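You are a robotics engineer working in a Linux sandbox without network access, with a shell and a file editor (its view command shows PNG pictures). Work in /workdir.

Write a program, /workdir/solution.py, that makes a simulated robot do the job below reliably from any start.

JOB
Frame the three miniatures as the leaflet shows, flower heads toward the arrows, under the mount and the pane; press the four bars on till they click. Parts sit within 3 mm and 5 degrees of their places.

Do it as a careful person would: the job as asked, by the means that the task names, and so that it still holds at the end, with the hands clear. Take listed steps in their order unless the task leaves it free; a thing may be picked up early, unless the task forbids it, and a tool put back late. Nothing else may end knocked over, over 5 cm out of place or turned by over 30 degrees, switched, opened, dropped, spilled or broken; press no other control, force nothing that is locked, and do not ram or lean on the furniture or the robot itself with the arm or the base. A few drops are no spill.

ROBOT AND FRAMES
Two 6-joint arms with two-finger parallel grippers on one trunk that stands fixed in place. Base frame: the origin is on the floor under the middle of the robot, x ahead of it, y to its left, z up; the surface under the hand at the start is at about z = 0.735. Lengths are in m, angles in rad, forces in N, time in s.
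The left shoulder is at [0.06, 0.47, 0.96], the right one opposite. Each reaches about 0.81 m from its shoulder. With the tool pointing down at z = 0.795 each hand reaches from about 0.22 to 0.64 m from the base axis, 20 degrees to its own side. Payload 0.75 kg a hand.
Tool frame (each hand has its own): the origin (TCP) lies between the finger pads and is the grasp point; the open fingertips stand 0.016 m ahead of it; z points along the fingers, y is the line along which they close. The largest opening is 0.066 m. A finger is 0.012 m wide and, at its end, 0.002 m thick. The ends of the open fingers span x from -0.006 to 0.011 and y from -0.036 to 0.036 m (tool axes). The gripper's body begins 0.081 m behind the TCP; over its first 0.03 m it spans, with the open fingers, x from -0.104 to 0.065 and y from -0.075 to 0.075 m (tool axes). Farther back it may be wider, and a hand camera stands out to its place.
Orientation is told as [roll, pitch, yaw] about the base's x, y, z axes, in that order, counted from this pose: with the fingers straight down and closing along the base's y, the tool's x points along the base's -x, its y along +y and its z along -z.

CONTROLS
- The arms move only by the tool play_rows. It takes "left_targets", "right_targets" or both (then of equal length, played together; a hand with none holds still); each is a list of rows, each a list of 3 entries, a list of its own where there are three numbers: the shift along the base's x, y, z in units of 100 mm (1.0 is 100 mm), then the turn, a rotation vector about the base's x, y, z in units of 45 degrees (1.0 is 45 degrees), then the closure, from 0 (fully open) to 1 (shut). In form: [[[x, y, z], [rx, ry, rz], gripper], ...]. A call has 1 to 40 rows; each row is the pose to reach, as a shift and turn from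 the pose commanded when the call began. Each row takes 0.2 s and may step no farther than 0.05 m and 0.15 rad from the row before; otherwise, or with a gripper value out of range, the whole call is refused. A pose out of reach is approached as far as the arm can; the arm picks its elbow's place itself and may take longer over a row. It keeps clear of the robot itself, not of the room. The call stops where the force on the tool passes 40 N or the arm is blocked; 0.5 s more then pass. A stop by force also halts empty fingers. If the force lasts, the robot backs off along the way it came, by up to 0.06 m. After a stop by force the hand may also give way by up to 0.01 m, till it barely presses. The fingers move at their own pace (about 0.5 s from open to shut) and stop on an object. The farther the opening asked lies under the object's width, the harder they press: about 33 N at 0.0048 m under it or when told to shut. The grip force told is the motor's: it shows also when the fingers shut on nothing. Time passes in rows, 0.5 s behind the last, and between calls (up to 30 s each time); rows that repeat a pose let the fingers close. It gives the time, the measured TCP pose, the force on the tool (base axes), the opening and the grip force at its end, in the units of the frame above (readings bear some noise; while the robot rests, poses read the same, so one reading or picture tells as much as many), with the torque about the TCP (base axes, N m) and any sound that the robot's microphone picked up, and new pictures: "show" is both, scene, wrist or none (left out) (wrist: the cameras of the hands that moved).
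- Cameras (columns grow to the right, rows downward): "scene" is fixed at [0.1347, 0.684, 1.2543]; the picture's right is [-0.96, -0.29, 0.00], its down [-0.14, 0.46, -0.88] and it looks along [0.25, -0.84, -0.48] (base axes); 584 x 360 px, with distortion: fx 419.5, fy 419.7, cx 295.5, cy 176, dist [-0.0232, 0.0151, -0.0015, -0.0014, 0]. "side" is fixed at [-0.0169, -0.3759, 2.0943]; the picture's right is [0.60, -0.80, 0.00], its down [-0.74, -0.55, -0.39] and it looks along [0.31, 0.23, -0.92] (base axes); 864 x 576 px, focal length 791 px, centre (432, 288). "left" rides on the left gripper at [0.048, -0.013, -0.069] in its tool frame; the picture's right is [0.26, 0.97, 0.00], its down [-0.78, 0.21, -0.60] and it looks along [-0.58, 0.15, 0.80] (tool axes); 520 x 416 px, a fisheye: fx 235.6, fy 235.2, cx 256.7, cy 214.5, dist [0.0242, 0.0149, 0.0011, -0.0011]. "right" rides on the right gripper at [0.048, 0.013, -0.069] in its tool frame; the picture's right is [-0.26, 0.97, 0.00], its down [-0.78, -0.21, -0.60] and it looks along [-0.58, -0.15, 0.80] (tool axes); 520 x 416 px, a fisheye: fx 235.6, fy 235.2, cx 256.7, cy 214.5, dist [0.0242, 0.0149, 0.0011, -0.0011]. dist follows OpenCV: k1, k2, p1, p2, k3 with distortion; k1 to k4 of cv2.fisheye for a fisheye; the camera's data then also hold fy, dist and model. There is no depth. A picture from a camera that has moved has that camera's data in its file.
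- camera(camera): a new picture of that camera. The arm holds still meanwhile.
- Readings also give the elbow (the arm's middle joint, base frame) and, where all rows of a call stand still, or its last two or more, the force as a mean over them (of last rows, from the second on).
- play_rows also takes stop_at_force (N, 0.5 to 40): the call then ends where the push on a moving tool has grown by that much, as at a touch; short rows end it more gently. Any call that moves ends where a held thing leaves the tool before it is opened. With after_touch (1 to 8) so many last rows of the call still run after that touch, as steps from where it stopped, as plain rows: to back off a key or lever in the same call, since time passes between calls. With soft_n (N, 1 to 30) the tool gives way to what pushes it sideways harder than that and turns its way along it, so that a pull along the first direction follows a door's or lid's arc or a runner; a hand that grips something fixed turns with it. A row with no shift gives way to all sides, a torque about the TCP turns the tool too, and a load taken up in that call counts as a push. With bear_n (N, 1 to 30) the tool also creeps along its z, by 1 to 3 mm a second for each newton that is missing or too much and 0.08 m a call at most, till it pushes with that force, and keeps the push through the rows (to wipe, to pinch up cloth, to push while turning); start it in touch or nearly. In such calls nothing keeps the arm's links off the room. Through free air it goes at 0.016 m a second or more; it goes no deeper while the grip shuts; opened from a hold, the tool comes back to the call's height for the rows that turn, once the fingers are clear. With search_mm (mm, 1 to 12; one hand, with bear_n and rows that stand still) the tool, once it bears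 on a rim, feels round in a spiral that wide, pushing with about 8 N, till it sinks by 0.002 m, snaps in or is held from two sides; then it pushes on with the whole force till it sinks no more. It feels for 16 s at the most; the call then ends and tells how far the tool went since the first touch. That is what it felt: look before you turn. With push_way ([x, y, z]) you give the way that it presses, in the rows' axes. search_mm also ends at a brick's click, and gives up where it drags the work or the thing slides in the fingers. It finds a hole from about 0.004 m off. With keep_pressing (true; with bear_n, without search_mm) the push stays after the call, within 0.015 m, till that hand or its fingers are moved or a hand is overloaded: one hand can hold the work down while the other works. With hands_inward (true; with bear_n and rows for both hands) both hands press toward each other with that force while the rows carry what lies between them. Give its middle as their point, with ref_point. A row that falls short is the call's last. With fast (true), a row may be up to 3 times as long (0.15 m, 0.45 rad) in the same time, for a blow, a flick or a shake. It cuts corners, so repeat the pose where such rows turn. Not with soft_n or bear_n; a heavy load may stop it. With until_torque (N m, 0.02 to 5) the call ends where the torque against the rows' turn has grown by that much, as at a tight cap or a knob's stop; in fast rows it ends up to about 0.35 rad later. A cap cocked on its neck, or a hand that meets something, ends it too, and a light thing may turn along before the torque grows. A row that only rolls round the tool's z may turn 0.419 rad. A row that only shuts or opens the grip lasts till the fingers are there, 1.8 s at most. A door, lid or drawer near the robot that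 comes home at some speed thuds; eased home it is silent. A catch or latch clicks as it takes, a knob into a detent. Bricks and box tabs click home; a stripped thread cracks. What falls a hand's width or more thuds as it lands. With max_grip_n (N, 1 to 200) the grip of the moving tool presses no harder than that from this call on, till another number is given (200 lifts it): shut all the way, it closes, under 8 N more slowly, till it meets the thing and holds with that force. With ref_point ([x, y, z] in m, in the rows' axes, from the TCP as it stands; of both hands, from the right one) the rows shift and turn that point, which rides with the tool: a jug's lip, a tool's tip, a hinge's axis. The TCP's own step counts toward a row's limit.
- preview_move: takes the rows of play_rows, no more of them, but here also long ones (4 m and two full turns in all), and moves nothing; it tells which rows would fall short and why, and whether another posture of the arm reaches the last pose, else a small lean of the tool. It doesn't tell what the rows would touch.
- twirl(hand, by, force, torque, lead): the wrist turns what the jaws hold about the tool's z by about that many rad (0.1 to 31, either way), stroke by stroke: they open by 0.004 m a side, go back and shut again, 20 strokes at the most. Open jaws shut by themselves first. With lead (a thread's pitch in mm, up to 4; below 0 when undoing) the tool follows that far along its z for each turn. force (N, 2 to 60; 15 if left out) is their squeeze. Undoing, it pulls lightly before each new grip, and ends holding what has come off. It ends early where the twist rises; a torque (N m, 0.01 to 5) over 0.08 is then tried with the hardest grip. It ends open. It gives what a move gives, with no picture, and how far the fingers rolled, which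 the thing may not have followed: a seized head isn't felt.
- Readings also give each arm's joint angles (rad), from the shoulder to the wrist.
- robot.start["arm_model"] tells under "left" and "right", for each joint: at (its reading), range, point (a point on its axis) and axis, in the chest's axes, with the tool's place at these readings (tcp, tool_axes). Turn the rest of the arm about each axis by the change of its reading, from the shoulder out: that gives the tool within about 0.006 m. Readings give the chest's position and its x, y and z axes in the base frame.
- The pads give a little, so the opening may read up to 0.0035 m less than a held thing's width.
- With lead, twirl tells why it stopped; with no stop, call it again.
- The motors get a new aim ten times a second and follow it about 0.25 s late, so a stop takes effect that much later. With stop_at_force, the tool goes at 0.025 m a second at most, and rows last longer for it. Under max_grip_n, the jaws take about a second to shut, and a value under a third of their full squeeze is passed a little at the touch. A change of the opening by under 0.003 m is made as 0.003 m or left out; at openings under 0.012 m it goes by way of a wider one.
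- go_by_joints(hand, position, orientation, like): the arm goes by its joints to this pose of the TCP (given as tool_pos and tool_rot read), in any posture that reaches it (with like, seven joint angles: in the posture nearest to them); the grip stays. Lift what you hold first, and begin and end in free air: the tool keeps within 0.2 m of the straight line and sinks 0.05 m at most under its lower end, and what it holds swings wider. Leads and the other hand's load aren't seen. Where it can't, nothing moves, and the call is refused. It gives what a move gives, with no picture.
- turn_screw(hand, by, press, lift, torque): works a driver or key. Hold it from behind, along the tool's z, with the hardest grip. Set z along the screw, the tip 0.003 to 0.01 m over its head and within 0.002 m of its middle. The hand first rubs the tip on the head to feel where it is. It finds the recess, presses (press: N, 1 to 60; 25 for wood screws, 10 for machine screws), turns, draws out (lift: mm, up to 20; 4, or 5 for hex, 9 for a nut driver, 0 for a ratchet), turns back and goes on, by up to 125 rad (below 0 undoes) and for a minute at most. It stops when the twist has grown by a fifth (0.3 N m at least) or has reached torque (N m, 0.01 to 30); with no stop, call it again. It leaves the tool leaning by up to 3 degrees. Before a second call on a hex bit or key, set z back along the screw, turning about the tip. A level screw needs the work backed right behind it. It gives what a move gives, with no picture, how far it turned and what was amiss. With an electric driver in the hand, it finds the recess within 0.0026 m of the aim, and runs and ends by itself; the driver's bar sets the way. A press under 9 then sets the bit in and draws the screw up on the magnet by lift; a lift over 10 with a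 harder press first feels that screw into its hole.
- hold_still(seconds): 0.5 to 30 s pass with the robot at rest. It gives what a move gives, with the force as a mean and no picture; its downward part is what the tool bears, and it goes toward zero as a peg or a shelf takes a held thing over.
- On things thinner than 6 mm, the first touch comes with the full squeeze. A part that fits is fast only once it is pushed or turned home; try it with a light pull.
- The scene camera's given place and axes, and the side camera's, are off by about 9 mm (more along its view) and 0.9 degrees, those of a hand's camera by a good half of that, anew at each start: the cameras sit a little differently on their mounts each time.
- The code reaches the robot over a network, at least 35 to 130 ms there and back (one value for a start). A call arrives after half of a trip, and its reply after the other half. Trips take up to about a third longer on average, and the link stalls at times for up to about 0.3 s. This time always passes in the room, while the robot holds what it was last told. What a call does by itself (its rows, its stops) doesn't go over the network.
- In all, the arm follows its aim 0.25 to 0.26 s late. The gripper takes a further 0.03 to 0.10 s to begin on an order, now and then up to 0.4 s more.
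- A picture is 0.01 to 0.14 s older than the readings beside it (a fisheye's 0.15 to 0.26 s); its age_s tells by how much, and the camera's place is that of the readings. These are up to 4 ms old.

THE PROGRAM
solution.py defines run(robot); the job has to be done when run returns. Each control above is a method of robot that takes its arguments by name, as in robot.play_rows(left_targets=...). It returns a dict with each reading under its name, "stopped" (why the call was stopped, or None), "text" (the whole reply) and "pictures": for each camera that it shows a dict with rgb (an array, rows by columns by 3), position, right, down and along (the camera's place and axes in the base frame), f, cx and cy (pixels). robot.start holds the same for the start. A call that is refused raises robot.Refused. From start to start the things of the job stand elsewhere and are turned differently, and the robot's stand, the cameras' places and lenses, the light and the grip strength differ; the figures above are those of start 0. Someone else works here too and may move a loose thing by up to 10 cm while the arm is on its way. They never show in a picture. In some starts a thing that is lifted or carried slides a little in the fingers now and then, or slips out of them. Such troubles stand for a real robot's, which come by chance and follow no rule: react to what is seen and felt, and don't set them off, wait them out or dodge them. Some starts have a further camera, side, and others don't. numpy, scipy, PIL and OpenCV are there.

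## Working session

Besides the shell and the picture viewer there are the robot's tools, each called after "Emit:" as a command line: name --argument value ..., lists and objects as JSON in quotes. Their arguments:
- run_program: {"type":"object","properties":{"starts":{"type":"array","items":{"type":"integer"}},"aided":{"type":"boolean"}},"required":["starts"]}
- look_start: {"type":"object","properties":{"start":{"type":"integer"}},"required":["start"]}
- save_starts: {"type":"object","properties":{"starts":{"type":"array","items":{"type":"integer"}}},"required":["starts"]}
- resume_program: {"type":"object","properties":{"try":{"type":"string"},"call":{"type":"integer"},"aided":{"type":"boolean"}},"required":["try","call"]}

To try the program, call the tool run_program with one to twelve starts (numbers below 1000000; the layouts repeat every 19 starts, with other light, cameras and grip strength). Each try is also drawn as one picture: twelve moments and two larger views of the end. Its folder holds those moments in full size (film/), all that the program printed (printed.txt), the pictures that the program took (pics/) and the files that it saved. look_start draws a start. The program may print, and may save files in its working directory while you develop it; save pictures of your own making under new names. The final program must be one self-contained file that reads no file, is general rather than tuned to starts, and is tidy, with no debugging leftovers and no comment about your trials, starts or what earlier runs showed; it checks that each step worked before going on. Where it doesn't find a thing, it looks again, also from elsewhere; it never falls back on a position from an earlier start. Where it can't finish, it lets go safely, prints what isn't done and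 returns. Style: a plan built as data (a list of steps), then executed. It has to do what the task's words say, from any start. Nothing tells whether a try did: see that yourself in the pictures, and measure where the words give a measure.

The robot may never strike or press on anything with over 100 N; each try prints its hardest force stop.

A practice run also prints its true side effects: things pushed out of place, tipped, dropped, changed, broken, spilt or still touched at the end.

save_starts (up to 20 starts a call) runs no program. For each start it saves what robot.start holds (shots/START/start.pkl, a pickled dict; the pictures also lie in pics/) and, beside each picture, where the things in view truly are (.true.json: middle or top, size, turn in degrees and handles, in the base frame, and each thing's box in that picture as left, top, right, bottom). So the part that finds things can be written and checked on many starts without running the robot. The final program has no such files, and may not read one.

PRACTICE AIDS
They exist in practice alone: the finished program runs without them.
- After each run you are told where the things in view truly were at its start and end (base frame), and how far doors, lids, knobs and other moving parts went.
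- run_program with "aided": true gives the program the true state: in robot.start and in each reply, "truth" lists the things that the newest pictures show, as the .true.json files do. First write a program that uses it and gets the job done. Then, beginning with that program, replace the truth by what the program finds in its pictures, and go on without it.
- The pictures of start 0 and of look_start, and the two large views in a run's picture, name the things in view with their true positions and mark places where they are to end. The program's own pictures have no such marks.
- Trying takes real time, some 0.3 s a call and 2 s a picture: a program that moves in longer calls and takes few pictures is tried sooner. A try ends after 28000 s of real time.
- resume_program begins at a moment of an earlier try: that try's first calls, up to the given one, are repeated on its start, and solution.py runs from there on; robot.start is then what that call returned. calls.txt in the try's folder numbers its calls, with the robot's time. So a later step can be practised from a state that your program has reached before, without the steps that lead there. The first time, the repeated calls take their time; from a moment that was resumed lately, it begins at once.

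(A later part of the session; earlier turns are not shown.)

```bash
cd /workdir; sed -n 1130,1700p solution.py
```

```text
    for (cost, yaw, offset, tips), flip, lean in itertools.product(holds, (0, np.pi), LEANS):
        axes = leaning_down(yaw + flip, lean)
        place = carry(flat(0, 0, 0, yaw), [offset, 0, tips + 5 * MM * abs(np.sin(lean))])
        grips.append(pose(place - axes @ FINGERTIPS, axes))
        costs.append(cost + (lean / (20 * DEG if lean > 0 else 10 * DEG)) ** 2)
    return np.array(grips), np.array(costs)


class Leaflet(Thing):
    def hues(self, view, at):
        """For each window of the drawing from above, how much it shows of each flower's hue."""
        inks = [view.ink(at @ pose(window), 5 * MM)[1].mean(0) for window in DRAWN_WINDOWS]
        return np.array(inks) @ np.array(list(FLOWER_HUES.values())).T

    def recognised(self, view, fit, sides):
        index, likeness = view.likenesses(self.shape, fit.pose, ())
        drawn = self.shape.outline @ DARK > 0
        found = (likeness[drawn[index]] > 0.7).sum() / drawn.sum()
        return fit.pose if fit.error < 0.36 and sides[2] > 0.5 and found > 0.7 else None


@dataclass(eq=False)
class Part(Thing):
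    """A thing that goes into the frame.

    `seats` are its places there, `rims` the heights above them of what it has to slip past, and `proud` is how
    far above them it is let go. It is `seated` once it was seen there, and `fast` once it is in for good:
    from then on it counts as a piece of the frame, to which it adds the shape `inlaid`. `patience` counts down
    the attempts to take it up where it lies.
    """
    inlaid: Shape = None
    seats: tuple = ()
    rims: tuple = ()
    proud: float = 0.0
    fast: bool = False
    patience: int = PATIENCE
    stands = ()
    rolls = (0,)

    def holds(self):
        """Where the jaws may close on it."""
        raise NotImplementedError

    def confirmed(self, view, fit):
        return self.framed or max(view.ends(self.shape, fit.pose, X_AXIS)[1]) < 1

    def misfit(self, target):
        """How far its lower corners lie from a target's: the most sideways, the least and the most in height."""
        offsets = carry(inv(target) @ self.now(), self.shape.corners) - self.shape.corners
        return np.abs(offsets[:, :2]).max(), offsets[:, 2].min(), offsets[:, 2].max()

    def held_too_deep(self):
        """Whether the fingertips reach so far below it that they would come down first."""
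        return carry(inv(self.pose), FINGERTIPS)[2] < min(0, *(tips for *_, tips in self.holds())) - 2.5 * MM

    def corners_held(self):
        return carry(self.pose, self.shape.corners)

    def rolled(self, grips, roll):
        """Grips turned about the part's length, with the lower fingertip about as high as before."""
        return pose(Z_AXIS * abs(np.sin(roll)) * (self.opening / 2 - 4 * MM), turn(X_AXIS * roll)) @ grips

    @property
    def width(self):
        return 2 * self.shape.size[1]

    @property
    def opening(self):
        return opening_for(self.width)


class Miniature(Part):
    stands = MINIATURE_STANDS

    def holds(self):
        deep = [((offset / 8) ** 2, yaw, offset * MM, 1.2 * MM)
                for yaw in (0, np.pi / 2) for offset in (-6, -3, 0, 3, 6)]
        return deep + [(20, yaw, 0, 3.5 * MM) for yaw in (0, np.pi / 2)]

    def recognised(self, view, fit, sides):
        """It is a white square with a flower's head of the right hue, size and place, which also tells its top.

        One that was lost may lie on another, where some of its sides don't show.
        """
        points, ink = view.ink(fit.pose @ pose(self.shape.size * Z_AXIS), 18 * MM)
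        heads = {colour: np.maximum(ink @ hue - 0.6 * norm(ink, axis=1), 0) for colour, hue in FLOWER_HUES.items()}
        colour = max(heads, key=lambda colour: heads[colour].sum())
        outlined = (sides > 0.6).sum() >= (4 if self.lost_at is None else 2)
        if not outlined or not self.name.startswith(colour) or heads[colour].mean() < 0.006:
            return None
        middle = np.average(points, 0, heads[colour])
        radius = np.sqrt(np.average(norm(points - middle, axis=1) ** 2, 0, heads[colour]))
        upright = flat(0, 0, 0, np.round(np.arctan2(-middle[0], middle[1]) / (90 * DEG)) * 90 * DEG)
        flowered = norm(middle - carry(upright, FLOWER_HEAD)) < 3 * MM and abs(radius - FLOWER_RADII[colour]) < 2 * MM
        return fit.pose @ upright if flowered else None

    def confirmed(self, view, fit):
        if not view.shows(view.project(carry(fit.pose, 0.8 * self.shape.hull))).all():
            return True
        at = self.recognised(view, fit, np.ones(5))
        return at is not None and np.allclose(at, fit.pose)


class Sheet(Part):
    stands = SHEET_STANDS

    @property
    def sought(self):
        return self.inlaid if self.inlaid and self.seated else self.shape

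    def holds(self):
        """The fingertips reach below it, but so little that the pane is inside the rim when they meet the mount."""
        deep = [(abs(notch) / 40 + (offset / 8) ** 2, 0, (notch + offset) * MM, -(self.proud or 3 * MM))
                for notch in (-60, 0, 60) for offset in (-6, -3, 0, 3, 6)]
        return deep + [(12 + abs(notch) / 3, 0, notch * MM, 0) for notch in (-60, 0, 60)]


class Bar(Part):
    rolls = np.arange(-15, 16, 5) * DEG

    @property
    def sought(self):
        return self.inlaid if self.framed or isinstance(self.holder, Hand) else self.shape

    def holds(self):
        farthest = 0.7 * self.shape.size[0] - 12 * MM
        return [((offset / (0.6 * self.shape.size[0])) ** 2, 0, offset, 3 * MM)
                for offset in np.linspace(-farthest, farthest, 7)]

    def recognised(self, view, fit, sides):
        flanked = sides[2:4].min() > 0.25 and sides[2:4].max() > 0.85 and sides[4] > 0.78
        return fit.pose if flanked and view.ends(self.sought, fit.pose, X_AXIS) == ([1, 1], [-1, -1]) else None

    def confirmed(self, view, fit):
        short_of, past = view.ends(self.shape, fit.pose, X_AXIS)
        return self.framed or min(short_of) >= 0 >= max(past)


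@dataclass(eq=False)
class Upset(Part):
    """A part as it lies when it has fallen over.

    `tips` are the turns that take it past its balance, and `grasps` the holds from which they can be made.
    """
    patience: int = PATIENCE_AFTER_FALL
    original: Part = None
    tips: tuple = ()
    grasps: tuple = ()

    def holds(self):
        return self.grasps


class BlankMiniature(Upset):
    def recognised(self, view, fit, sides):
        side = np.linspace(-17 * MM, 17 * MM, 21)
        logs = view.surface(fit.pose, side, side, self.shape.size[2:])[1]
        blank = logs.std(0).max() < 0.04 and np.ptp(logs.mean(0)) < 0.3
        return fit.pose if blank and (sides > 0.6).sum() >= 4 else None


class FallenBar(Upset):
    """A bar on its back, with the sockets up, or on its side, with the gilt strip toward +v."""
    rolls = Bar.rolls

    def marks(self, view, at, v, z):
        """What the middle line of a face shows: gilt, wood with both sockets, bare wood or none of these."""
        length = self.shape.size[0]
        points, logs = view.surface(at, np.arange(4 * MM - length, length - 4 * MM, MM), [v], [z])
        light, socket = logs.mean(1), 85 * MM if length > 0.1 else 15 * MM
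        depth = np.median(light) - max(light[abs(points[:, 0] - u) < 5 * MM].min() for u in (-socket, socket))
        redder, yellower = np.median(-np.diff(logs), 0)
        return None if redder < 0.08 else "gilt" if yellower > 1.2 * redder else "sockets" if depth > 0.12 else "wood"

    def recognised(self, view, fit, sides):
        _, half, height = self.shape.size
        facing = np.sign(inv(fit.pose)[1, 3])
        top, wall = self.marks(view, fit.pose, 0, height), self.marks(view, fit.pose, facing * half, height / 2)
        marked = top == ("sockets" if 2 * half > height else "wood")
        goes_on = self.shape.size[0] < 0.1 and max(view.ends(self.shape, fit.pose, X_AXIS)[1]) > 0
        in_sight = view.shows(view.project(carry(fit.pose, self.shape.hull))).all()
        if not marked or goes_on or sides[4] < 0.55 or not in_sight:
            return None
        return fit.pose if (wall == "gilt") == (facing > 0) else fit.pose @ HALF_TURN

    def confirmed(self, view, fit):
        return True


def upsets_of(part):
    """The ways in which a miniature or a bar may lie after a fall."""
    def upset(kind, shape, tips, grasps, **more):
        return kind(f"fallen {part.name}", shape, part.rest, part.slack,
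                    original=part, tips=tips, grasps=grasps, **more)

    def either_way(degrees, *axes):
        return [way * degrees * DEG * axis for way in (-1, 1) for axis in axes]

    if isinstance(part, Miniature):
        grasps = [(0, yaw, offset, 1.2 * MM) for yaw in (0, np.pi / 2) for offset in (-12 * MM, 12 * MM)]
        return [upset(BlankMiniature, part.shape, either_way(108, X_AXIS, Y_AXIS), grasps, turns=part.turns, sure=0.7)]
    length = part.shape.size[0]
    fallen = partial(upset, FallenBar, sketch=fallen_bar_sketch(length / MM), whole=0.4, sure=0.5, enough=0.4)
    tips = either_way(84, X_AXIS) if length > 0.1 else either_way(118, Y_AXIS)
    return [fallen(fallen_bar_shape(length / MM, 10.2, 13.2), tips, [(0, 0, u * length, 3 * MM) for u in (-0.5, 0.5)]),
            fallen(fallen_bar_shape(length / MM, 6.6, 20.4), [48 * DEG * X_AXIS],
                   [(abs(u), 0, u * length, 13 * MM) for u in (-0.3, 0, 0.3)])]


class Kit:
    """Everything that lies on the table."""

    def __init__(self):
        def lying(height):
            return flat(0, 0, TABLE + height * MM)

        def either_way(*seats):
            return tuple(seat @ flip for seat in seats for flip in (np.eye(4), HALF_TURN))

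        self.table = Thing("table", table_shape(), lying(0))
        self.trunk = Thing("trunk", TRUNK, np.eye(4))
        self.room_wall = Thing("wall", room_wall_shape(), pose(0.15 * Y_AXIS))
        self.frame = Thing("frame", frame_shape(), lying(0), turns=(-150, -30), whole=0.7, sure=0.7, enough=0.65)
        self.leaflet = Leaflet("leaflet", leaflet_shape(), lying(1) @ pose(axes=turn(X_AXIS * 75.5 * DEG)), (1, 1, 0.2),
                               (-105, -75), whole=0.6, sure=0.7)
        self.boards = [Thing(f"{which} board", board_shape(), lying(0), whole=0.5, sure=0.8)
                       for which in ("one", "other")]
        self.miniatures = [Miniature(f"{colour} miniature", miniature_shape(), lying(7), (7, 3, 3), (-135, -45),
                                     sure=0.6, inlaid=miniature_shape(True), rims=(5.6 * MM,))
                           for colour in FLOWER_HUES]
        self.mount = Sheet("mount", mount_shape(), lying(9), (7, 3, 2), sure=0.75, enough=0.5,
                           inlaid=mount_shape(True), seats=either_way(flat(0, 0, 19.8 * MM)), rims=(5.2 * MM,))
        self.pane = Sheet("pane", pane_shape(), lying(9), (7, 3, 2), sure=0.5, enough=0.5, least=1.0,
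                          seats=either_way(flat(0, 0, 21.8 * MM)), rims=(3.2 * MM,), proud=2 * MM)
        long_seats = either_way(*(flat(0, v * MM, 25 * MM) for v in (37, -37)))
        short_seats = either_way(*(flat(u * MM, 0, 25 * MM, np.pi / 2) for u in (102, -102)))
        self.long_bars = [Bar(f"{which} long bar", bar_shape(112.4), lying(3), (4, 8, 2), enough=0.45, seats=long_seats,
                              inlaid=bar_shape(112.4, True), rims=(6 * MM,), proud=1.5 * MM)
                          for which in ("first", "second")]
        self.short_bars = [Bar(f"{which} short bar", bar_shape(26), lying(3), (4, 8, 8), whole=0.9, enough=0.45,
                               seats=short_seats, inlaid=bar_shape(26, True), rims=(12.6 * MM, 6 * MM), proud=1.5 * MM)
                           for which in ("first", "second")]
        self.frame_sides = [
            Thing("side", fallen_bar_shape(half, 8, 25), pose=flat(way * u, way * v, 0, yaw), holder=self.frame)
            for half, u, v, yaw in ((113, 0, 39, 0), (48, 104, 0, np.pi / 2)) for way in (-MM, MM)]
        self.pictures_spot = None
        self.bars = self.long_bars + self.short_bars
        self.parts = [self.mount, *self.miniatures, *self.bars, self.pane]
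        for part in self.miniatures + self.bars:
            part.upsets = upsets_of(part)
        self.upsets = [upset for part in self.parts for upset in part.upsets]

    def loose_parts(self):
        return [part for part in self.parts if not part.seated]


# ---------------------------------------------------------------- paths

CRUISE = TABLE + 0.07
LONGEST_REACH = 0.587
BULGES = (0, -0.04, 0.04, -0.09, 0.09, -0.15)


def distances(points, things, farthest=0.03):
    """How far each point lies from the nearest of the things, up to a limit."""
    least = np.full(points.shape[:-1], farthest)
    for thing in things:
        local = carry(inv(thing.now()), points)
        near = ((local > thing.shape.hull[0] - farthest) & (local < thing.shape.hull[-1] + farthest)).all(-1)
        least[near] = np.minimum(least[near], thing.shape.distance(local[near]))
    return least


def joint_path(hand, tools, angles):
    path = [angles]
    for tool in tools:
        path.append(hand.angles_for(tool, path[-1]))
    return path[1:]


def line(start, goal, step=0.02):
    way = gap(start, goal)
    count = max(2, int(max(norm(way[:3]) / step, norm(way[3:]) / 0.12)) + 1)
    return [moved(start, way * k / count) for k in range(1, count + 1)]


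def arc(chain, start, goal, bulge, long_way):
    """Poses along an arc round the shoulder that bulges along x, with the hand spinning the short or the long way."""
    ends = []
    for tool in (start, goal):
        wrist = chain.wrist(tool) - chain.shoulder
        ends.append(np.array([np.hypot(*wrist[:2]), np.arctan2(wrist[1], wrist[0]), wrist[2], heading(tool)]))
    leans = [turn(-Z_AXIS * heading(tool)) @ tool[:3, :3] for tool in (start, goal)]
    lean = turn_of(leans[1] @ leans[0].T)
    way = ends[1] - ends[0]
    way[3] = wrapped(way[3]) - long_way * np.copysign(2 * np.pi, wrapped(way[3]))
    length = norm(way[:3] * [1, 0.6, 1]) + 3 * abs(bulge)
    count = int(max(length / 0.04, np.hypot(way[3], norm(lean)) / 0.13)) + 2
    tools = []
    for share in np.arange(1, count + 1) / count:
        radius, bearing, height, yaw = ends[0] + share * way
        axes = turn(Z_AXIS * yaw) @ turn(lean * share) @ leans[0]
        ahead = radius * np.cos(bearing) + bulge * np.sin(np.pi * share) ** 0.6
        wrist = chain.shoulder + [ahead, radius * np.sin(bearing), height]
        tools.append(pose(wrist + chain.hand_length * axes[:, 2], axes))
    return np.array(tools)


def swing(hand, start, goal):
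    """Poses along the way on which all joints turn evenly."""
    chain = hand.chain
    first, last = chain.inverse(start, hand.arm.angles), chain.inverse(goal, chain.posture(goal))
    count = int(norm(last - first) / 0.08) + 3
    return np.array([chain.forward(angles)[0] for angles in np.linspace(first, last, count)[1:]])


def flight(hand, goal):
    """The joint path up, over and down to a pose that keeps clear of the things, and a load over the table.

    None if there is none.
    """
    start, bulk, obstacles = hand.now(), hand.bulk(), hand.scene.besides(hand.load())
    over = [raised(tool, max(0, CRUISE - carry(tool, bulk)[:, 2].min())) for tool in (start, goal)]
    rise = line(start, over[0]) if over[0][2, 3] > start[2, 3] + 2 * MM else []
    fall = line(over[1], goal) if over[1][2, 3] > goal[2, 3] + 2 * MM else []
    arcs = [(0, arc(hand.chain, *over, *way)) for way in itertools.product(BULGES, (False, True))]
    options = []
    for cost, tools in (*arcs, (100, swing(hand, *over))):
        room = distances(carry_all(tools, bulk), obstacles).min(1)
        if hand.load():
            inside = hand.scene.inside((tools @ hand.load().pose)[:, :3, 3])
            cost += (np.maximum(0.04 - inside, 0) ** 2).sum() / 0.025 ** 2
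        reach = norm(hand.chain.wrist(tools) - hand.chain.shoulder, axis=1)
        if room.min() > min(0.004, room[0] - MM, room[-1] - MM) and reach.max() < LONGEST_REACH + 0.012:
            options.append((cost + len(tools) + (np.maximum(0.025 - room, 0) ** 2).sum() / 0.005 ** 2, tools))
    for _, tools in sorted(options, key=lambda option: option[0]):
        path = joint_path(hand, [*rise, *tools, *fall], hand.arm.angles)
        if all(hand.chain.room(angles) > 0 for angles in path[len(rise):]):
            return path
    return None


# ---------------------------------------------------------------- choosing hands, grips and resting places

LEG_COST = 10.0
TOUCH_OPENING = 4 * MM


class Trouble(Exception):
    """Something did not go as meant; the step may be tried again."""


@dataclass
class Leg:
    """One carry of a part: by which hand, in which grip, and to which pose on which thing."""
    hand: Hand
    grip: np.ndarray
    support: Thing
    place: np.ndarray

    def target(self):
        return self.support.now() @ self.place

    def over(self, part, height):
        """The tool's pose that holds the part so high above its target."""
        return raised(self.target(), height) @ inv(part.pose)

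    def slid(self, part):
        """Whether the held part has left this grip."""
        slide = six_of(pose(-FINGERTIPS) @ part.pose @ self.grip @ pose(FINGERTIPS))
        return norm(slide[:3]) > 2.5 * MM or norm(slide[3:]) > 5 * DEG

    def check_grip(self, part):
        if self.slid(part):
            raise Trouble(f"the {part.name} slid in the jaws")


def strain(hand, wrists):
    """A cost for how far the arm has to stretch; endless beyond its reach."""
    reach = norm(wrists - hand.chain.shoulder, axis=-1)
    return np.where(reach > LONGEST_REACH, np.inf, (np.maximum(reach - 0.52, 0) / 0.03) ** 2)


def hindrance(tools, opening, things):
    """A cost for how near the gripper comes to the things; endless where it would run into them.

    The fingertips, whose height is watched closely, may come a little nearer to what is beneath them.
    """
    fingers, body = gripper_points(opening)
    grace = np.outer(np.interp(FINGERTIPS[2] - fingers[:, 2], (3 * MM, 9 * MM), (2 * MM, 0.5 * MM)), Z_AXIS)
    by_fingers = distances(carry_all(tools, fingers) + grace, things).min(-1)
    by_body = distances(carry_all(tools, body), things).min(-1)
    cost = np.interp(by_fingers / MM, (-3, 0, 0.8, 2, 3), (170, 14, 4, 1, 0))
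    cost += (np.maximum(20 * MM - by_body, 0) / (6 * MM)) ** 2
    return np.where((by_fingers < -3 * MM) | (by_body < 8 * MM), np.inf, cost)


def mistrust(hand, tools):
    """A cost for poses like those where this hand was in trouble."""
    cost = np.zeros(len(tools))
    for tool in hand.shunned:
        near = (abs(tools[:, :2, 3] - tool[:2, 3]) < (0.03, 0.1)).all(1)
        cost += 6 * near * np.exp(-(norm(tools[:, :3, :3] - tool[:3, :3], axis=(1, 2)) / 0.25) ** 2)
    return cost


def free_places(scene, kit, part, margin=6 * MM, uneven=0):
    """The places on a board, or on the table between the things, that have room for a part."""
    others, cell = scene.besides(part, kit.table, kit.trunk), 5 * MM
    grid = lattice(np.arange(0.1, 0.8, cell), np.arange(-0.7, 0.7, cell), [TABLE])[:, :, 0]
    level = np.where(distances(grid + 3 * MM * Z_AXIS, others) < 2 * MM, 6 * MM, 0)
    level[(distances(grid + 14 * MM * Z_AXIS, others) < 7 * MM) | (scene.inside(grid) < cell)] = np.nan
    places = np.array([flat(x, y, TABLE, yaw) for x, y, yaw in itertools.product(
        np.arange(0.26, 0.6, 0.02), np.arange(-0.5, 0.51, 0.02), np.arange(8) * np.pi / 4)])
    footprint = lattice(*(np.linspace(-half, half, int(half / cell) + 2) for half in part.shape.size[:2] + margin), [0])
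    cells = np.rint((carry_all(places, footprint.reshape(-1, 3)) - grid[0, 0]) / cell).astype(int)
    heights = level[cells[..., 0], cells[..., 1]]
    return [(kit.table, inv(kit.table.now()) @ raised(place, height.max()))
            for place, height in zip(places, heights) if np.ptp(height) <= uneven]


def resting_places(scene, kit, part):
    """Where a part can be put down and taken anew: on the free stands and, but for a sheet, on level places."""
    others = [other for other in kit.parts if other in scene.besides(part)]
    boards = [board for board in kit.boards if board in scene.things and len(board.shape.boxes) > 1]
    stands = [(board, stand) for board, stand in itertools.product(boards, part.stands)
              if distances(carry(board.now() @ stand, part.shape.points), others).min() > 4 * MM]
    return stands if isinstance(part, Sheet) else stands + free_places(scene, kit, part)


def cheapest_chain(cost, awkward, final):
    """The cheapest chain of up to three legs from place 0 to a final place, given a cost for each place and hold.

    Gives its cost and its legs as (from, hold, to).
    """
    to_go, choices = np.where(final, 0, np.inf), []
    for _ in range(3):
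        onward = cost + to_go[:, None]
        totals = cost + onward.min(0) + awkward + LEG_COST
        choices.append((totals.argmin(1), onward.argmin(0)))
        to_go = np.where(final, 0, totals.min(1))
    place, chain = 0, []
    for holds, ends in reversed(choices):
        if not final[place]:
            chain.append((place, holds[place], ends[holds[place]]))
            place = chain[-1][2]
    return to_go[0], chain


def effort(hands, tools, opening, things):
    """For each hand, a cost for taking each of the tool's poses."""
    by_hand = [strain(hand, hand.chain.wrist(tools)) + mistrust(hand, tools) for hand in hands]
    return hindrance(tools, opening, things) + by_hand


def route(scene, part, goals, rests=()):
    """The cost and the first leg of the easiest way to one of the goals, by way of resting places if need be."""
    places, hands, others = [(part, np.eye(4)), *goals, *rests], scene.hands, scene.besides(part)
    poses = np.array([support.now() @ place for support, place in places])
    final = np.isin(np.arange(len(places)), 1 + np.arange(len(goals)))
    grips, awkward = leaning_grips(part.holds())
    held = part.holder in hands
    if held:
        grips, awkward = np.vstack([grips, [inv(part.pose)]]), np.r_[awkward, 3]
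    cost = np.stack([strain(hand, carry_all(poses, hand.chain.wrist(grips))) for hand in hands], 1)
    if held:
        cost[0], rolls = np.inf, np.zeros(cost.shape[1:])
        cost[0, hands.index(part.holder), -1] = -3
    else:
        rolled = np.array([effort(hands, poses[0] @ part.rolled(grips, roll), part.opening, others)
                           + (roll / (4 * DEG)) ** 2 for roll in part.rolls])
        cost[0], rolls = rolled.min(0), np.take(part.rolls, rolled.argmin(0))
    weighed, tried = {0}, {(0, side, len(grips) - 1) for side in (0, 1) if held}

    def grip_at(place, side, grip):
        return part.rolled(grips[grip], rolls[side, grip] * (place == 0))

    while True:
        total, chain = cheapest_chain(cost.reshape(len(places), -1), np.tile(awkward, len(hands)), final)
        if np.isinf(total):
            return total, None
        stops = [(place, *divmod(hold, len(grips))) for start, hold, end in chain for place in (start, end)]
        unweighed = {stop[0] for stop in stops} - weighed
        if unweighed:
            for place in unweighed:
                cost[place] = effort(hands, poses[place] @ grips, part.opening, others)
            weighed |= unweighed
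        elif tried.issuperset(stops):
            return total, Leg(hands[stops[0][1]], grip_at(*stops[0]), *places[stops[1][0]])
        else:
            for stop in set(stops) - tried:
                if not hands[stop[1]].can_take(poses[stop[0]] @ grip_at(*stop), part.opening):
                    cost[stop] = np.inf
            tried.update(stops)


def tipped(upset, grip):
    """The lowest pose over a level place from which a part in this grip falls over, and how far it drops from there."""
    fingers, body = gripper_points(upset.opening)
    options = []
    for vector in upset.tips:
        tip = pose(axes=turn(vector)) @ pose(-upset.shape.hull.mean(0))
        lowest = carry(tip, upset.shape.hull)[:, 2].min()
        lift = max(MM - lowest, 3 * MM - carry(tip @ grip, fingers)[:, 2].min(),
                   13 * MM - carry(tip @ grip, body)[:, 2].min())
        options.append((raised(tip, lift), lift + lowest))
    return min(options, key=lambda option: option[1])


def tipping_pose(scene, kit, upset):
    """Where the hand that holds a part best lets it fall over: low, with room, and where it can be taken up again."""
    hand, grip, lifts = upset.holder, inv(upset.pose), np.array([0, 10, 20, 30]) * MM
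    tool, tools, costs = tipped(upset, grip)[0] @ grip, [], []
    for margin, uneven, cost in ((30 * MM, 0, 0), (16 * MM, 0, 3), (16 * MM, 7 * MM, 6), (6 * MM, 7 * MM, 12)):
        for support, place in free_places(scene, kit, upset, margin, uneven):
            at = support.now() @ place
            far = min(strain(each, at[:3, 3] + 0.2 * Z_AXIS).clip(0, 8) for each in scene.hands)
            near_edge = (max(0.12 - scene.inside(at[:3, 3]), 0) / 0.02) ** 2
            tools += [raised(at @ tool, lift) for lift in lifts]
            costs += [cost + far + near_edge + (lift / (8 * MM)) ** 2 for lift in lifts]
    tools = np.reshape(tools, (-1, 4, 4))
    choices = by_ease([hand], [tools, raised(tools, 0.05)], upset.opening, scene.besides(upset), costs)
    for _, column in itertools.islice(choices, 200):
        if flight(hand, raised(tools[column], 0.01)):
            return tools[column]
    raise Trouble(f"there is no place to turn the {upset.name} over")


def touching(point, axes):
    """The tool's pose with the lowest edge of its shut fingertips at a point."""
    return pose(point - axes @ (FINGERTIPS + X_AXIS * np.clip(-40 * MM * axes[2, 0], -5 * MM, 5 * MM)), axes)


def by_ease(hands, tools, opening, things, awkward):
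    """The hands that can take all poses of a column of the tool's poses, each with that column, the easiest first."""
    cost = np.max([effort(hands, row, opening, things) for row in tools], 0) + awkward
    for side, hand in enumerate(hands):
        away = tools[0] - hand.now()
        cost[side] += 0.3 * norm(away[:, :3, :3], axis=(1, 2)) + 3 * norm(away[:, :3, 3], axis=1)
    for side, column in zip(*np.unravel_index(np.argsort(cost, None), cost.shape)):
        if cost[side, column] < np.inf and all(hands[side].can_take(row[column], opening) for row in tools):
            yield hands[side], column


def easiest(*choice):
    for hand, column in by_ease(*choice):
        return hand, column
    raise Trouble("no hand gets there")


def toucher(scene, points):
    """The hand, and the tool's axes, that suit best to push down on some points with the shut fingertips."""
    turns = np.array(list(itertools.product(np.arange(12) * 30 * DEG, LEANS[LEANS >= 0])))
    axes = np.array([leaning_down(*angles) for angles in turns])
    tools = np.array([[raised(touching(point, each), 5 * MM) for each in axes] for point in points])
    hand, column = easiest(scene.hands, tools, TOUCH_OPENING, scene.things, (turns[:, 1] / (12 * DEG)) ** 2)
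    return hand, axes[column]


# ---------------------------------------------------------------- skills

TIP_POINTS = FINGERTIPS + np.array([(20, 0, 0), (-10, 17, 0), (-10, -17, 0)]) * MM


class Worker:
    """Looks, moves, picks, lays and presses."""

    def __init__(self, robot):
        self.scene, self.kit = Scene(), Kit()
        self.hands = [Hand(robot, self.scene, side) for side in ("left", "right")]
        self.clicks_counted = 0
```

```bash
cd /workdir; sed -n 1700,2000p solution.py
```

```text
        self.clicks_counted = 0
        for fixed in (self.kit.table, self.kit.trunk):
            self.scene.put(fixed, fixed.rest, spread(0.01, 0.01))

    def clicks(self):
        return sum(hand.arm.snaps for hand in self.hands)

    def look(self, hand, *loose):
        """Takes a picture and follows the things in it, of which some may have moved. Gives it and their fits."""
        view, fits, load = hand.picture(), {}, hand.load()
        for thing in sorted(self.scene.things, key=lambda thing: (thing is not load, -len(thing.shape.boxes))):
            if len(thing.shape.points) and self.scene.knows(thing) and norm(gap(thing.now(), hand.now())[:3]) < 0.4:
                leeway = thing.lying(5, 3) if thing in loose else None
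                if thing is load:
                    leeway = spread([4, 0.2, 4], [1, 8, 1], inv(load.pose) @ pose(FINGERTIPS))
                fits[thing] = self.scene.track(hand, view, thing, leeway)
        return view, {thing: fit for thing, fit in fits.items() if fit}

    def lose(self, thing, reason):
        thing.lost_at, thing.seated = thing.now(), False
        thing.losses += 1
        self.scene.forget(thing)
        raise Trouble(f"the {thing.name} {reason}")

    def confirm(self, hand, thing):
        """Looks whether a thing is still in its place. One that was missed and then found there again is believed."""
        view, fits = self.look(hand, thing)
        invisible = not len(thing.shape.points) or (thing.shape.glassy and thing.framed)
        if not (thing.back_in_place() or invisible or (thing in fits and thing.confirmed(view, fits[thing]))):
            self.lose(thing, "is not where it was")

    def go(self, hand, path, free=True):
        arrived, part = hand.arm.follow(path, free), hand.load()
        reason = hand.arm.reply["stopped"] or "it could not reach its goal"
        if part and not arrived:
            self.jaws(hand, 0)
        if part and hand.arm.opening < part.width - 6 * MM:
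            part.patience = PATIENCE_AFTER_FALL
            self.lose(part, f"slipped out of the {hand.side} hand")
        if not arrived:
            hand.shunned.append(hand.chain.forward(path[-1] + hand.errors[:6])[0])
            raise Trouble(f"the {hand.side} hand stopped: {reason}")

    def steer(self, hand, goal, free=True):
        self.go(hand, joint_path(hand, line(hand.now(), goal), hand.arm.angles), free)

    def fly(self, hand, goal):
        path = flight(hand, goal)
        if path is None:
            hand.shunned.append(goal)
            raise Trouble(f"the {hand.side} hand has no clear way to its goal")
        self.go(hand, path)

    def park(self, hand):
        goal = pose((0.3, np.copysign(0.52, hand.chain.shoulder[1]), 0.92), leaning_down(0))
        if norm(gap(hand.now(), goal)[:3]) > 0.05:
            self.fly(hand, goal)

    def travel(self, hand, goal, opening=None):
        """Takes the other hand out of the way and this one to a pose, setting empty jaws on the way."""
        self.park(next(other for other in self.hands if other is not hand))
        if opening is not None and not hand.load():
            hand.arm.closure = 1 - opening / FULL_OPENING
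        self.fly(hand, goal)

    def jaws(self, hand, opening):
        hand.arm.closure = 1 - opening / FULL_OPENING
        hand.arm.play([hand.arm.aim])

    def nudge(self, hand, goal, points, free=True):
        """A small move by the joints that promise the least error at some points that ride with the tool.

        A joint that slides comes to rest a little off, the more so after a very short slide.
        """
        tool, rates = hand.now(), hand.error_rates()[:, :6]
        weights = np.array([1, 1, 0.5])
        rows = np.vstack([weights[:, None] * (tool[:3, :3] @ (rates[:3] + np.cross(rates[3:].T, point).T))
                          for point in points] + [0.08 * tool[:3, :3] @ rates[3:]])
        wanted = np.r_[((carry(goal, points) - carry(tool, points)) * weights).ravel(), 0.08 * gap(tool, goal)[3:]]
        options = []
        for chosen in itertools.product((0, 1), repeat=6):
            if any(chosen):
                step = np.linalg.lstsq(rows * chosen, wanted, rcond=1e-6)[0] * chosen
                slip = np.interp(np.abs(step), [0.001, 0.005], [0.0025, 0.0012]) * chosen
                options.append((norm(wanted - rows @ step) ** 2 + norm(rows * slip) ** 2, step))
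        self.go(hand, [hand.arm.angles + min(options, key=lambda option: option[0])[1]], free)

    def settle(self, hand, goal, points, sideways, upward, free=True):
        """Nudges the tool until some points that ride with it are near their goal. Tells whether they were at once."""
        for count in range(8):
            off = np.abs(carry(goal, points) - carry(hand.now(), points))
            if off[:, :2].max() < sideways and off[:, 2].max() < upward:
                break
            self.nudge(hand, goal, points, free)
        return count == 0

    def grasp(self, hand, thing, grip, width):
        """Comes down round a thing, looking on the way, and shuts the jaws where it has this width."""
        planned, opening = thing.now(), opening_for(width)
        top = thing.shape.size[2] - carry(grip, FINGERTIPS)[2] + 5 * MM * abs(grip[2, 0])
        points = carry(inv(grip), thing.shape.corners.clip(-0.05, 0.05))

        def over(height):
            return raised(thing.now() @ grip, height)

        self.travel(hand, over(0.075), opening)
        for height in (top + 0.02, top + 0.005):
            self.confirm(hand, thing)
            change = gap(planned, thing.now())
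            if norm(change[:3]) > 0.015 or norm(change[3:]) > 8 * DEG:
                raise Trouble(f"the {thing.name} lies otherwise than it seemed from afar")
            self.steer(hand, over(height))
        for height, sideways, upward in np.array([(top / MM + 3.5, 1.1, 1.5), (0, 2, 0.7), (0, 2, 1)]) * MM:
            self.settle(hand, over(height), points, sideways, upward, free=height > 0)
            if thing not in self.look(hand)[1]:
                self.steer(hand, raised(hand.now(), 0.03))
                self.lose(thing, "moved as the fingers came down")
        self.jaws(hand, 0)
        if abs(hand.arm.opening - width + 1.5 * MM) > 3.5 * MM + 10 * MM * abs(grip[2, 1]):
            self.jaws(hand, opening)
            hand.shunned.append(hand.now())
            self.lose(thing, "was not caught by the jaws")

    def pick(self, hand, part, grip):
        roll = abs(grip[2, 1]) / DEG
        self.grasp(hand, part, grip, part.width)
        held = inv(hand.now()) @ part.now()
        held[1, 3] -= carry(held, part.shape.size * Z_AXIS / 2)[1]
        doubt = spread([0.8, 0.3, 0.8 + roll / 10], [0.8 + roll / 2, 1, 1], inv(held) @ pose(FINGERTIPS))
        self.scene.put(part, held, doubt, hand)
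        part.patience = type(part).patience
        self.look(hand)
        self.steer(hand, raised(hand.now(), 0.03))
        self.look(hand)

    def lay(self, part, leg):
        """Carries a held part over its place and lowers it, anew if it lands on a rim. Tells whether it got down.

        A sinking hand tends to stray away from its shoulder, so it aims a little short.
        """
        hand, framed = leg.hand, leg.support is self.kit.frame
        rims, proud, play = (part.rims, part.proud, 0.5 * MM) if framed else ((0,), MM, 2.5 * MM)
        self.travel(hand, leg.over(part, rims[0] + 0.04))
        self.confirm(hand, leg.support)
        short = 0.4 * MM * unit(carry(inv(leg.target()), hand.chain.shoulder) * (1, 1, 0))
        for along in np.array([0, 0, 0, 0.6, -0.6, 0, 1, -1, 0]) * MM:
            aim, rim = replace(leg, place=leg.place @ pose(short + along * X_AXIS)), rims[-1]
            if part.misfit(aim.target())[2] > rim + 1.5 * MM:
                rim = rims[0]
                leg.check_grip(part)
                self.steer(hand, aim.over(part, rim + 0.014))
                self.confirm(hand, leg.support)
            for _ in range(3):
                leg.check_grip(part)
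                self.settle(hand, aim.over(part, rim + 0.0025), part.corners_held(), play, 1.3 * MM)
                self.look(hand)
                if part.misfit(aim.target())[0] < 1.4 * play:
                    break
            if self.lower(part, aim, rims[-1], proud, play):
                return True
        return False

    def lower(self, part, leg, rim, proud, play):
        """Lowers a part in short steps. Tells whether it is down, or at least too deep inside the rim to be lifted.

        Where it lands on something that stands above the rim, it is shoved to and fro along its length to drop in.
        """
        stalls = shove = 0
        for _ in range(15):
            before, aim = part.misfit(leg.target())[1], replace(leg, place=leg.place @ pose(shove * X_AXIS))
            self.nudge(leg.hand, aim.over(part, max(before - 3 * MM, proud - MM)), part.corners_held(), free=False)
            self.scene.loosen(self.kit.frame, spread([0.2, 0.2, 0], [0, 0, 0.1]))
            self.look(leg.hand, leg.support)
            aside, lowest, highest = part.misfit(leg.target())
            inside = (lowest + highest) / 2 < rim - 1.8 * MM and rim > proud + 2 * MM
            if highest < proud + 1.3 * MM if inside else (highest < proud + 2.5 * MM and aside < 1.5 * play):
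                return True
            stalled = lowest > before - 0.7 * MM
            stalls = stalls + stalled if stalled or not shove else 0
            shove = -1.4 * MM * np.sign((inv(leg.target()) @ part.now())[0, 3]) * (stalled and lowest > rim + 3 * MM)
            if leg.slid(part) or stalls >= (6 if inside else 4 if shove else 2):
                break
        return inside

    def release(self, part, leg):
        """Opens the jaws, but not so far that they wedge, rises and looks how the part lies."""
        hand, opening = leg.hand, min(part.opening, part.width + 8 * MM)
        self.jaws(hand, opening)
        if hand.arm.opening < opening - 2 * MM:
            self.jaws(hand, max(hand.arm.opening - MM, part.width + 2 * MM))
        at = inv(leg.target()) @ part.now()
        laid = leg.place @ flat(*at[:2, 3], 0, yaw_of(at))
        self.scene.put(part, laid, spread([0.7, 0.7, 1.5], [1.5, 1, 1]), leg.support)
        part.seated, part.lost_at = part.framed, None
        self.steer(hand, raised(hand.now(), 0.035))
        self.confirm(hand, part)
        aside, _, highest = part.misfit(leg.target())
        part.seated = part.framed and (part.shape.glassy or (aside < 2.2 * MM and highest < part.proud + 3.3 * MM))

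    def put_down(self, part):
        for places in (resting_places, free_places):
            leg = route(self.scene, part, places(self.scene, self.kit, part))[1]
            if leg:
                self.lay(part, leg)
                return self.release(part, leg)
        raise Trouble(f"there is no place to put the {part.name} down")

    def turn_over(self, upset):
        """Takes up a part that has fallen over, tips it past its balance on a free place and lets it down there."""
        others = self.scene.besides(upset)
        if upset.holder not in self.hands:
            upset.patience -= 1
            grips, awkward = leaning_grips(upset.holds())
            awkward += [(tipped(upset, grip)[1] / (6 * MM)) ** 2 for grip in grips]
            grips = np.vstack([upset.rolled(grips, roll) for roll in upset.rolls])
            awkward = np.concatenate([awkward + (roll / (4 * DEG)) ** 2 for roll in upset.rolls])
            hand, column = easiest(self.hands, [upset.now() @ grips], upset.opening, others, awkward)
            self.pick(hand, upset, grips[column])
        hand = upset.holder
        goal = tipping_pose(self.scene, self.kit, upset)
        self.travel(hand, raised(goal, 0.01))
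        self.settle(hand, goal, TIP_POINTS, 4 * MM, 1.2 * MM, free=False)
        self.jaws(hand, upset.opening)
        self.scene.forget(upset)
        upset.original.lost_at = upset.now()
        self.steer(hand, raised(pose(-0.03 * goal[:3, 2] * (1, 1, 0)) @ goal, 5 * MM))

    def rake(self, part):
        """Sets the shut fingertips on a part and draws it toward a free place, off what it leans on or lies against."""
        part.patience, top = PATIENCE_AFTER_FALL, carry(part.now(), part.shape.size * Z_AXIS)
        places = free_places(self.scene, self.kit, part, 15 * MM)
        ways = [((support.now() @ place)[:3, 3] - top) * (1, 1, 0) for support, place in places]
        way = unit(min(ways, key=lambda way: abs(norm(way) - 0.035), default=-X_AXIS))
        hand, axes = toucher(self.scene, [top, top + 0.04 * way])
        self.travel(hand, raised(touching(top, axes), 0.06), TOUCH_OPENING)
        self.look(hand)
        for height in (0.045, 0.035, 0.025):
            self.settle(hand, raised(touching(top, axes), height), TIP_POINTS, 2 * MM, 1.5 * MM)
        for shift in np.arange(-40, 41, 5).clip(0) * MM:
            lowest = touching((*(top + shift * way)[:2], TABLE), axes)
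            self.steer(hand, raised(lowest, max(gap(lowest, hand.now())[2] - 6.5 * MM, 0)), free=False)
        self.steer(hand, raised(hand.now(), 0.04))
        self.lose(part, "was drawn aside")

    def let_go(self, hand):
        """Lowers what the hand holds onto whatever is beneath it, and opens the jaws."""
        part, drops = hand.load(), np.arange(0, 0.4, 2 * MM)
        points = carry_all(np.array([raised(hand.now(), -drop) for drop in drops]),
                           np.vstack([hand.bulk(), carry(part.pose, part.shape.points)]))
        drop = drops[(distances(points, self.scene.besides(part)).min(1) < 2 * MM).argmax()]
        hand.arm.follow(joint_path(hand, line(hand.now(), raised(hand.now(), -drop)), hand.arm.angles), free=False)
        self.jaws(hand, part.opening)
        self.scene.put(part, part.now(), part.lying(5, 3))

    def touch(self, hand, axes, thing, point):
        """Sets the shut fingertips down lightly on a point of the frame or of a thing in it. Gives their height."""
        def over(height):
            return raised(touching(carry(thing.now(), point), axes), height)

        self.travel(hand, over(0.04), TOUCH_OPENING)
        self.confirm(hand, self.kit.frame)
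        self.steer(hand, over(0.014))
        self.look(hand)
        self.settle(hand, over(0.006), TIP_POINTS, 1.2 * MM, 1.5 * MM)
        for height in (0.002, -0.002, -0.004):
            self.nudge(hand, over(height), TIP_POINTS, free=False)
        return carry(hand.now(), FINGERTIPS)[2] - self.kit.frame.now()[2, 3]

    def rub(self, hand, shifts):
        """Moves the fingertips along a level track while they bear on what they touch, leading them where they lag."""
        start = hand.now()
        for shift in shifts:
            goal, lead = pose(shift) @ start, -3 * MM * Z_AXIS
            for _ in range(3):
                self.steer(hand, pose(lead) @ goal, free=False)
                lag = gap(hand.now(), goal)[:3] * (1, 1, 0)
                if norm(lag) < MM:
                    break
                lead = lead + lag.clip(-3 * MM, 3 * MM)

    def rub_about(self, hand, size):
        """Rubs to and fro across and along the frame, so that a part that lies on a rim drops in."""
        track = np.array([(0, 1, 0), (0, -1, 0), (0, 0, 0), (1, 0, 0), (-1, 0, 0), (0, 0, 0)])
        self.rub(hand, size * track @ self.kit.frame.now()[:3, :3].T)

    def bear_down(self, hand):
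        """Pushes straight down, harder and harder, until there is a click. Tells whether there was one."""
        arm, snaps, start, aim = hand.arm, hand.arm.snaps, hand.now(), hand.arm.aim
        for _ in range(13):
            drift = carry(hand.now(), FINGERTIPS) - carry(start, FINGERTIPS)
            aim = pose((-0.7 * drift[0], -0.7 * drift[1], -3 * MM)) @ aim
            if arm.snaps > snaps or norm(drift) > 6 * MM or not arm.play([aim]):
                break
        return arm.snaps > snaps

    def lift_off(self, hand):
        self.steer(hand, raised(hand.now(), 0.035))
        self.scene.loosen(self.kit.frame, spread([1.5, 1.5, 0], [0, 0, 0.8]))
        self.confirm(hand, self.kit.frame)
```

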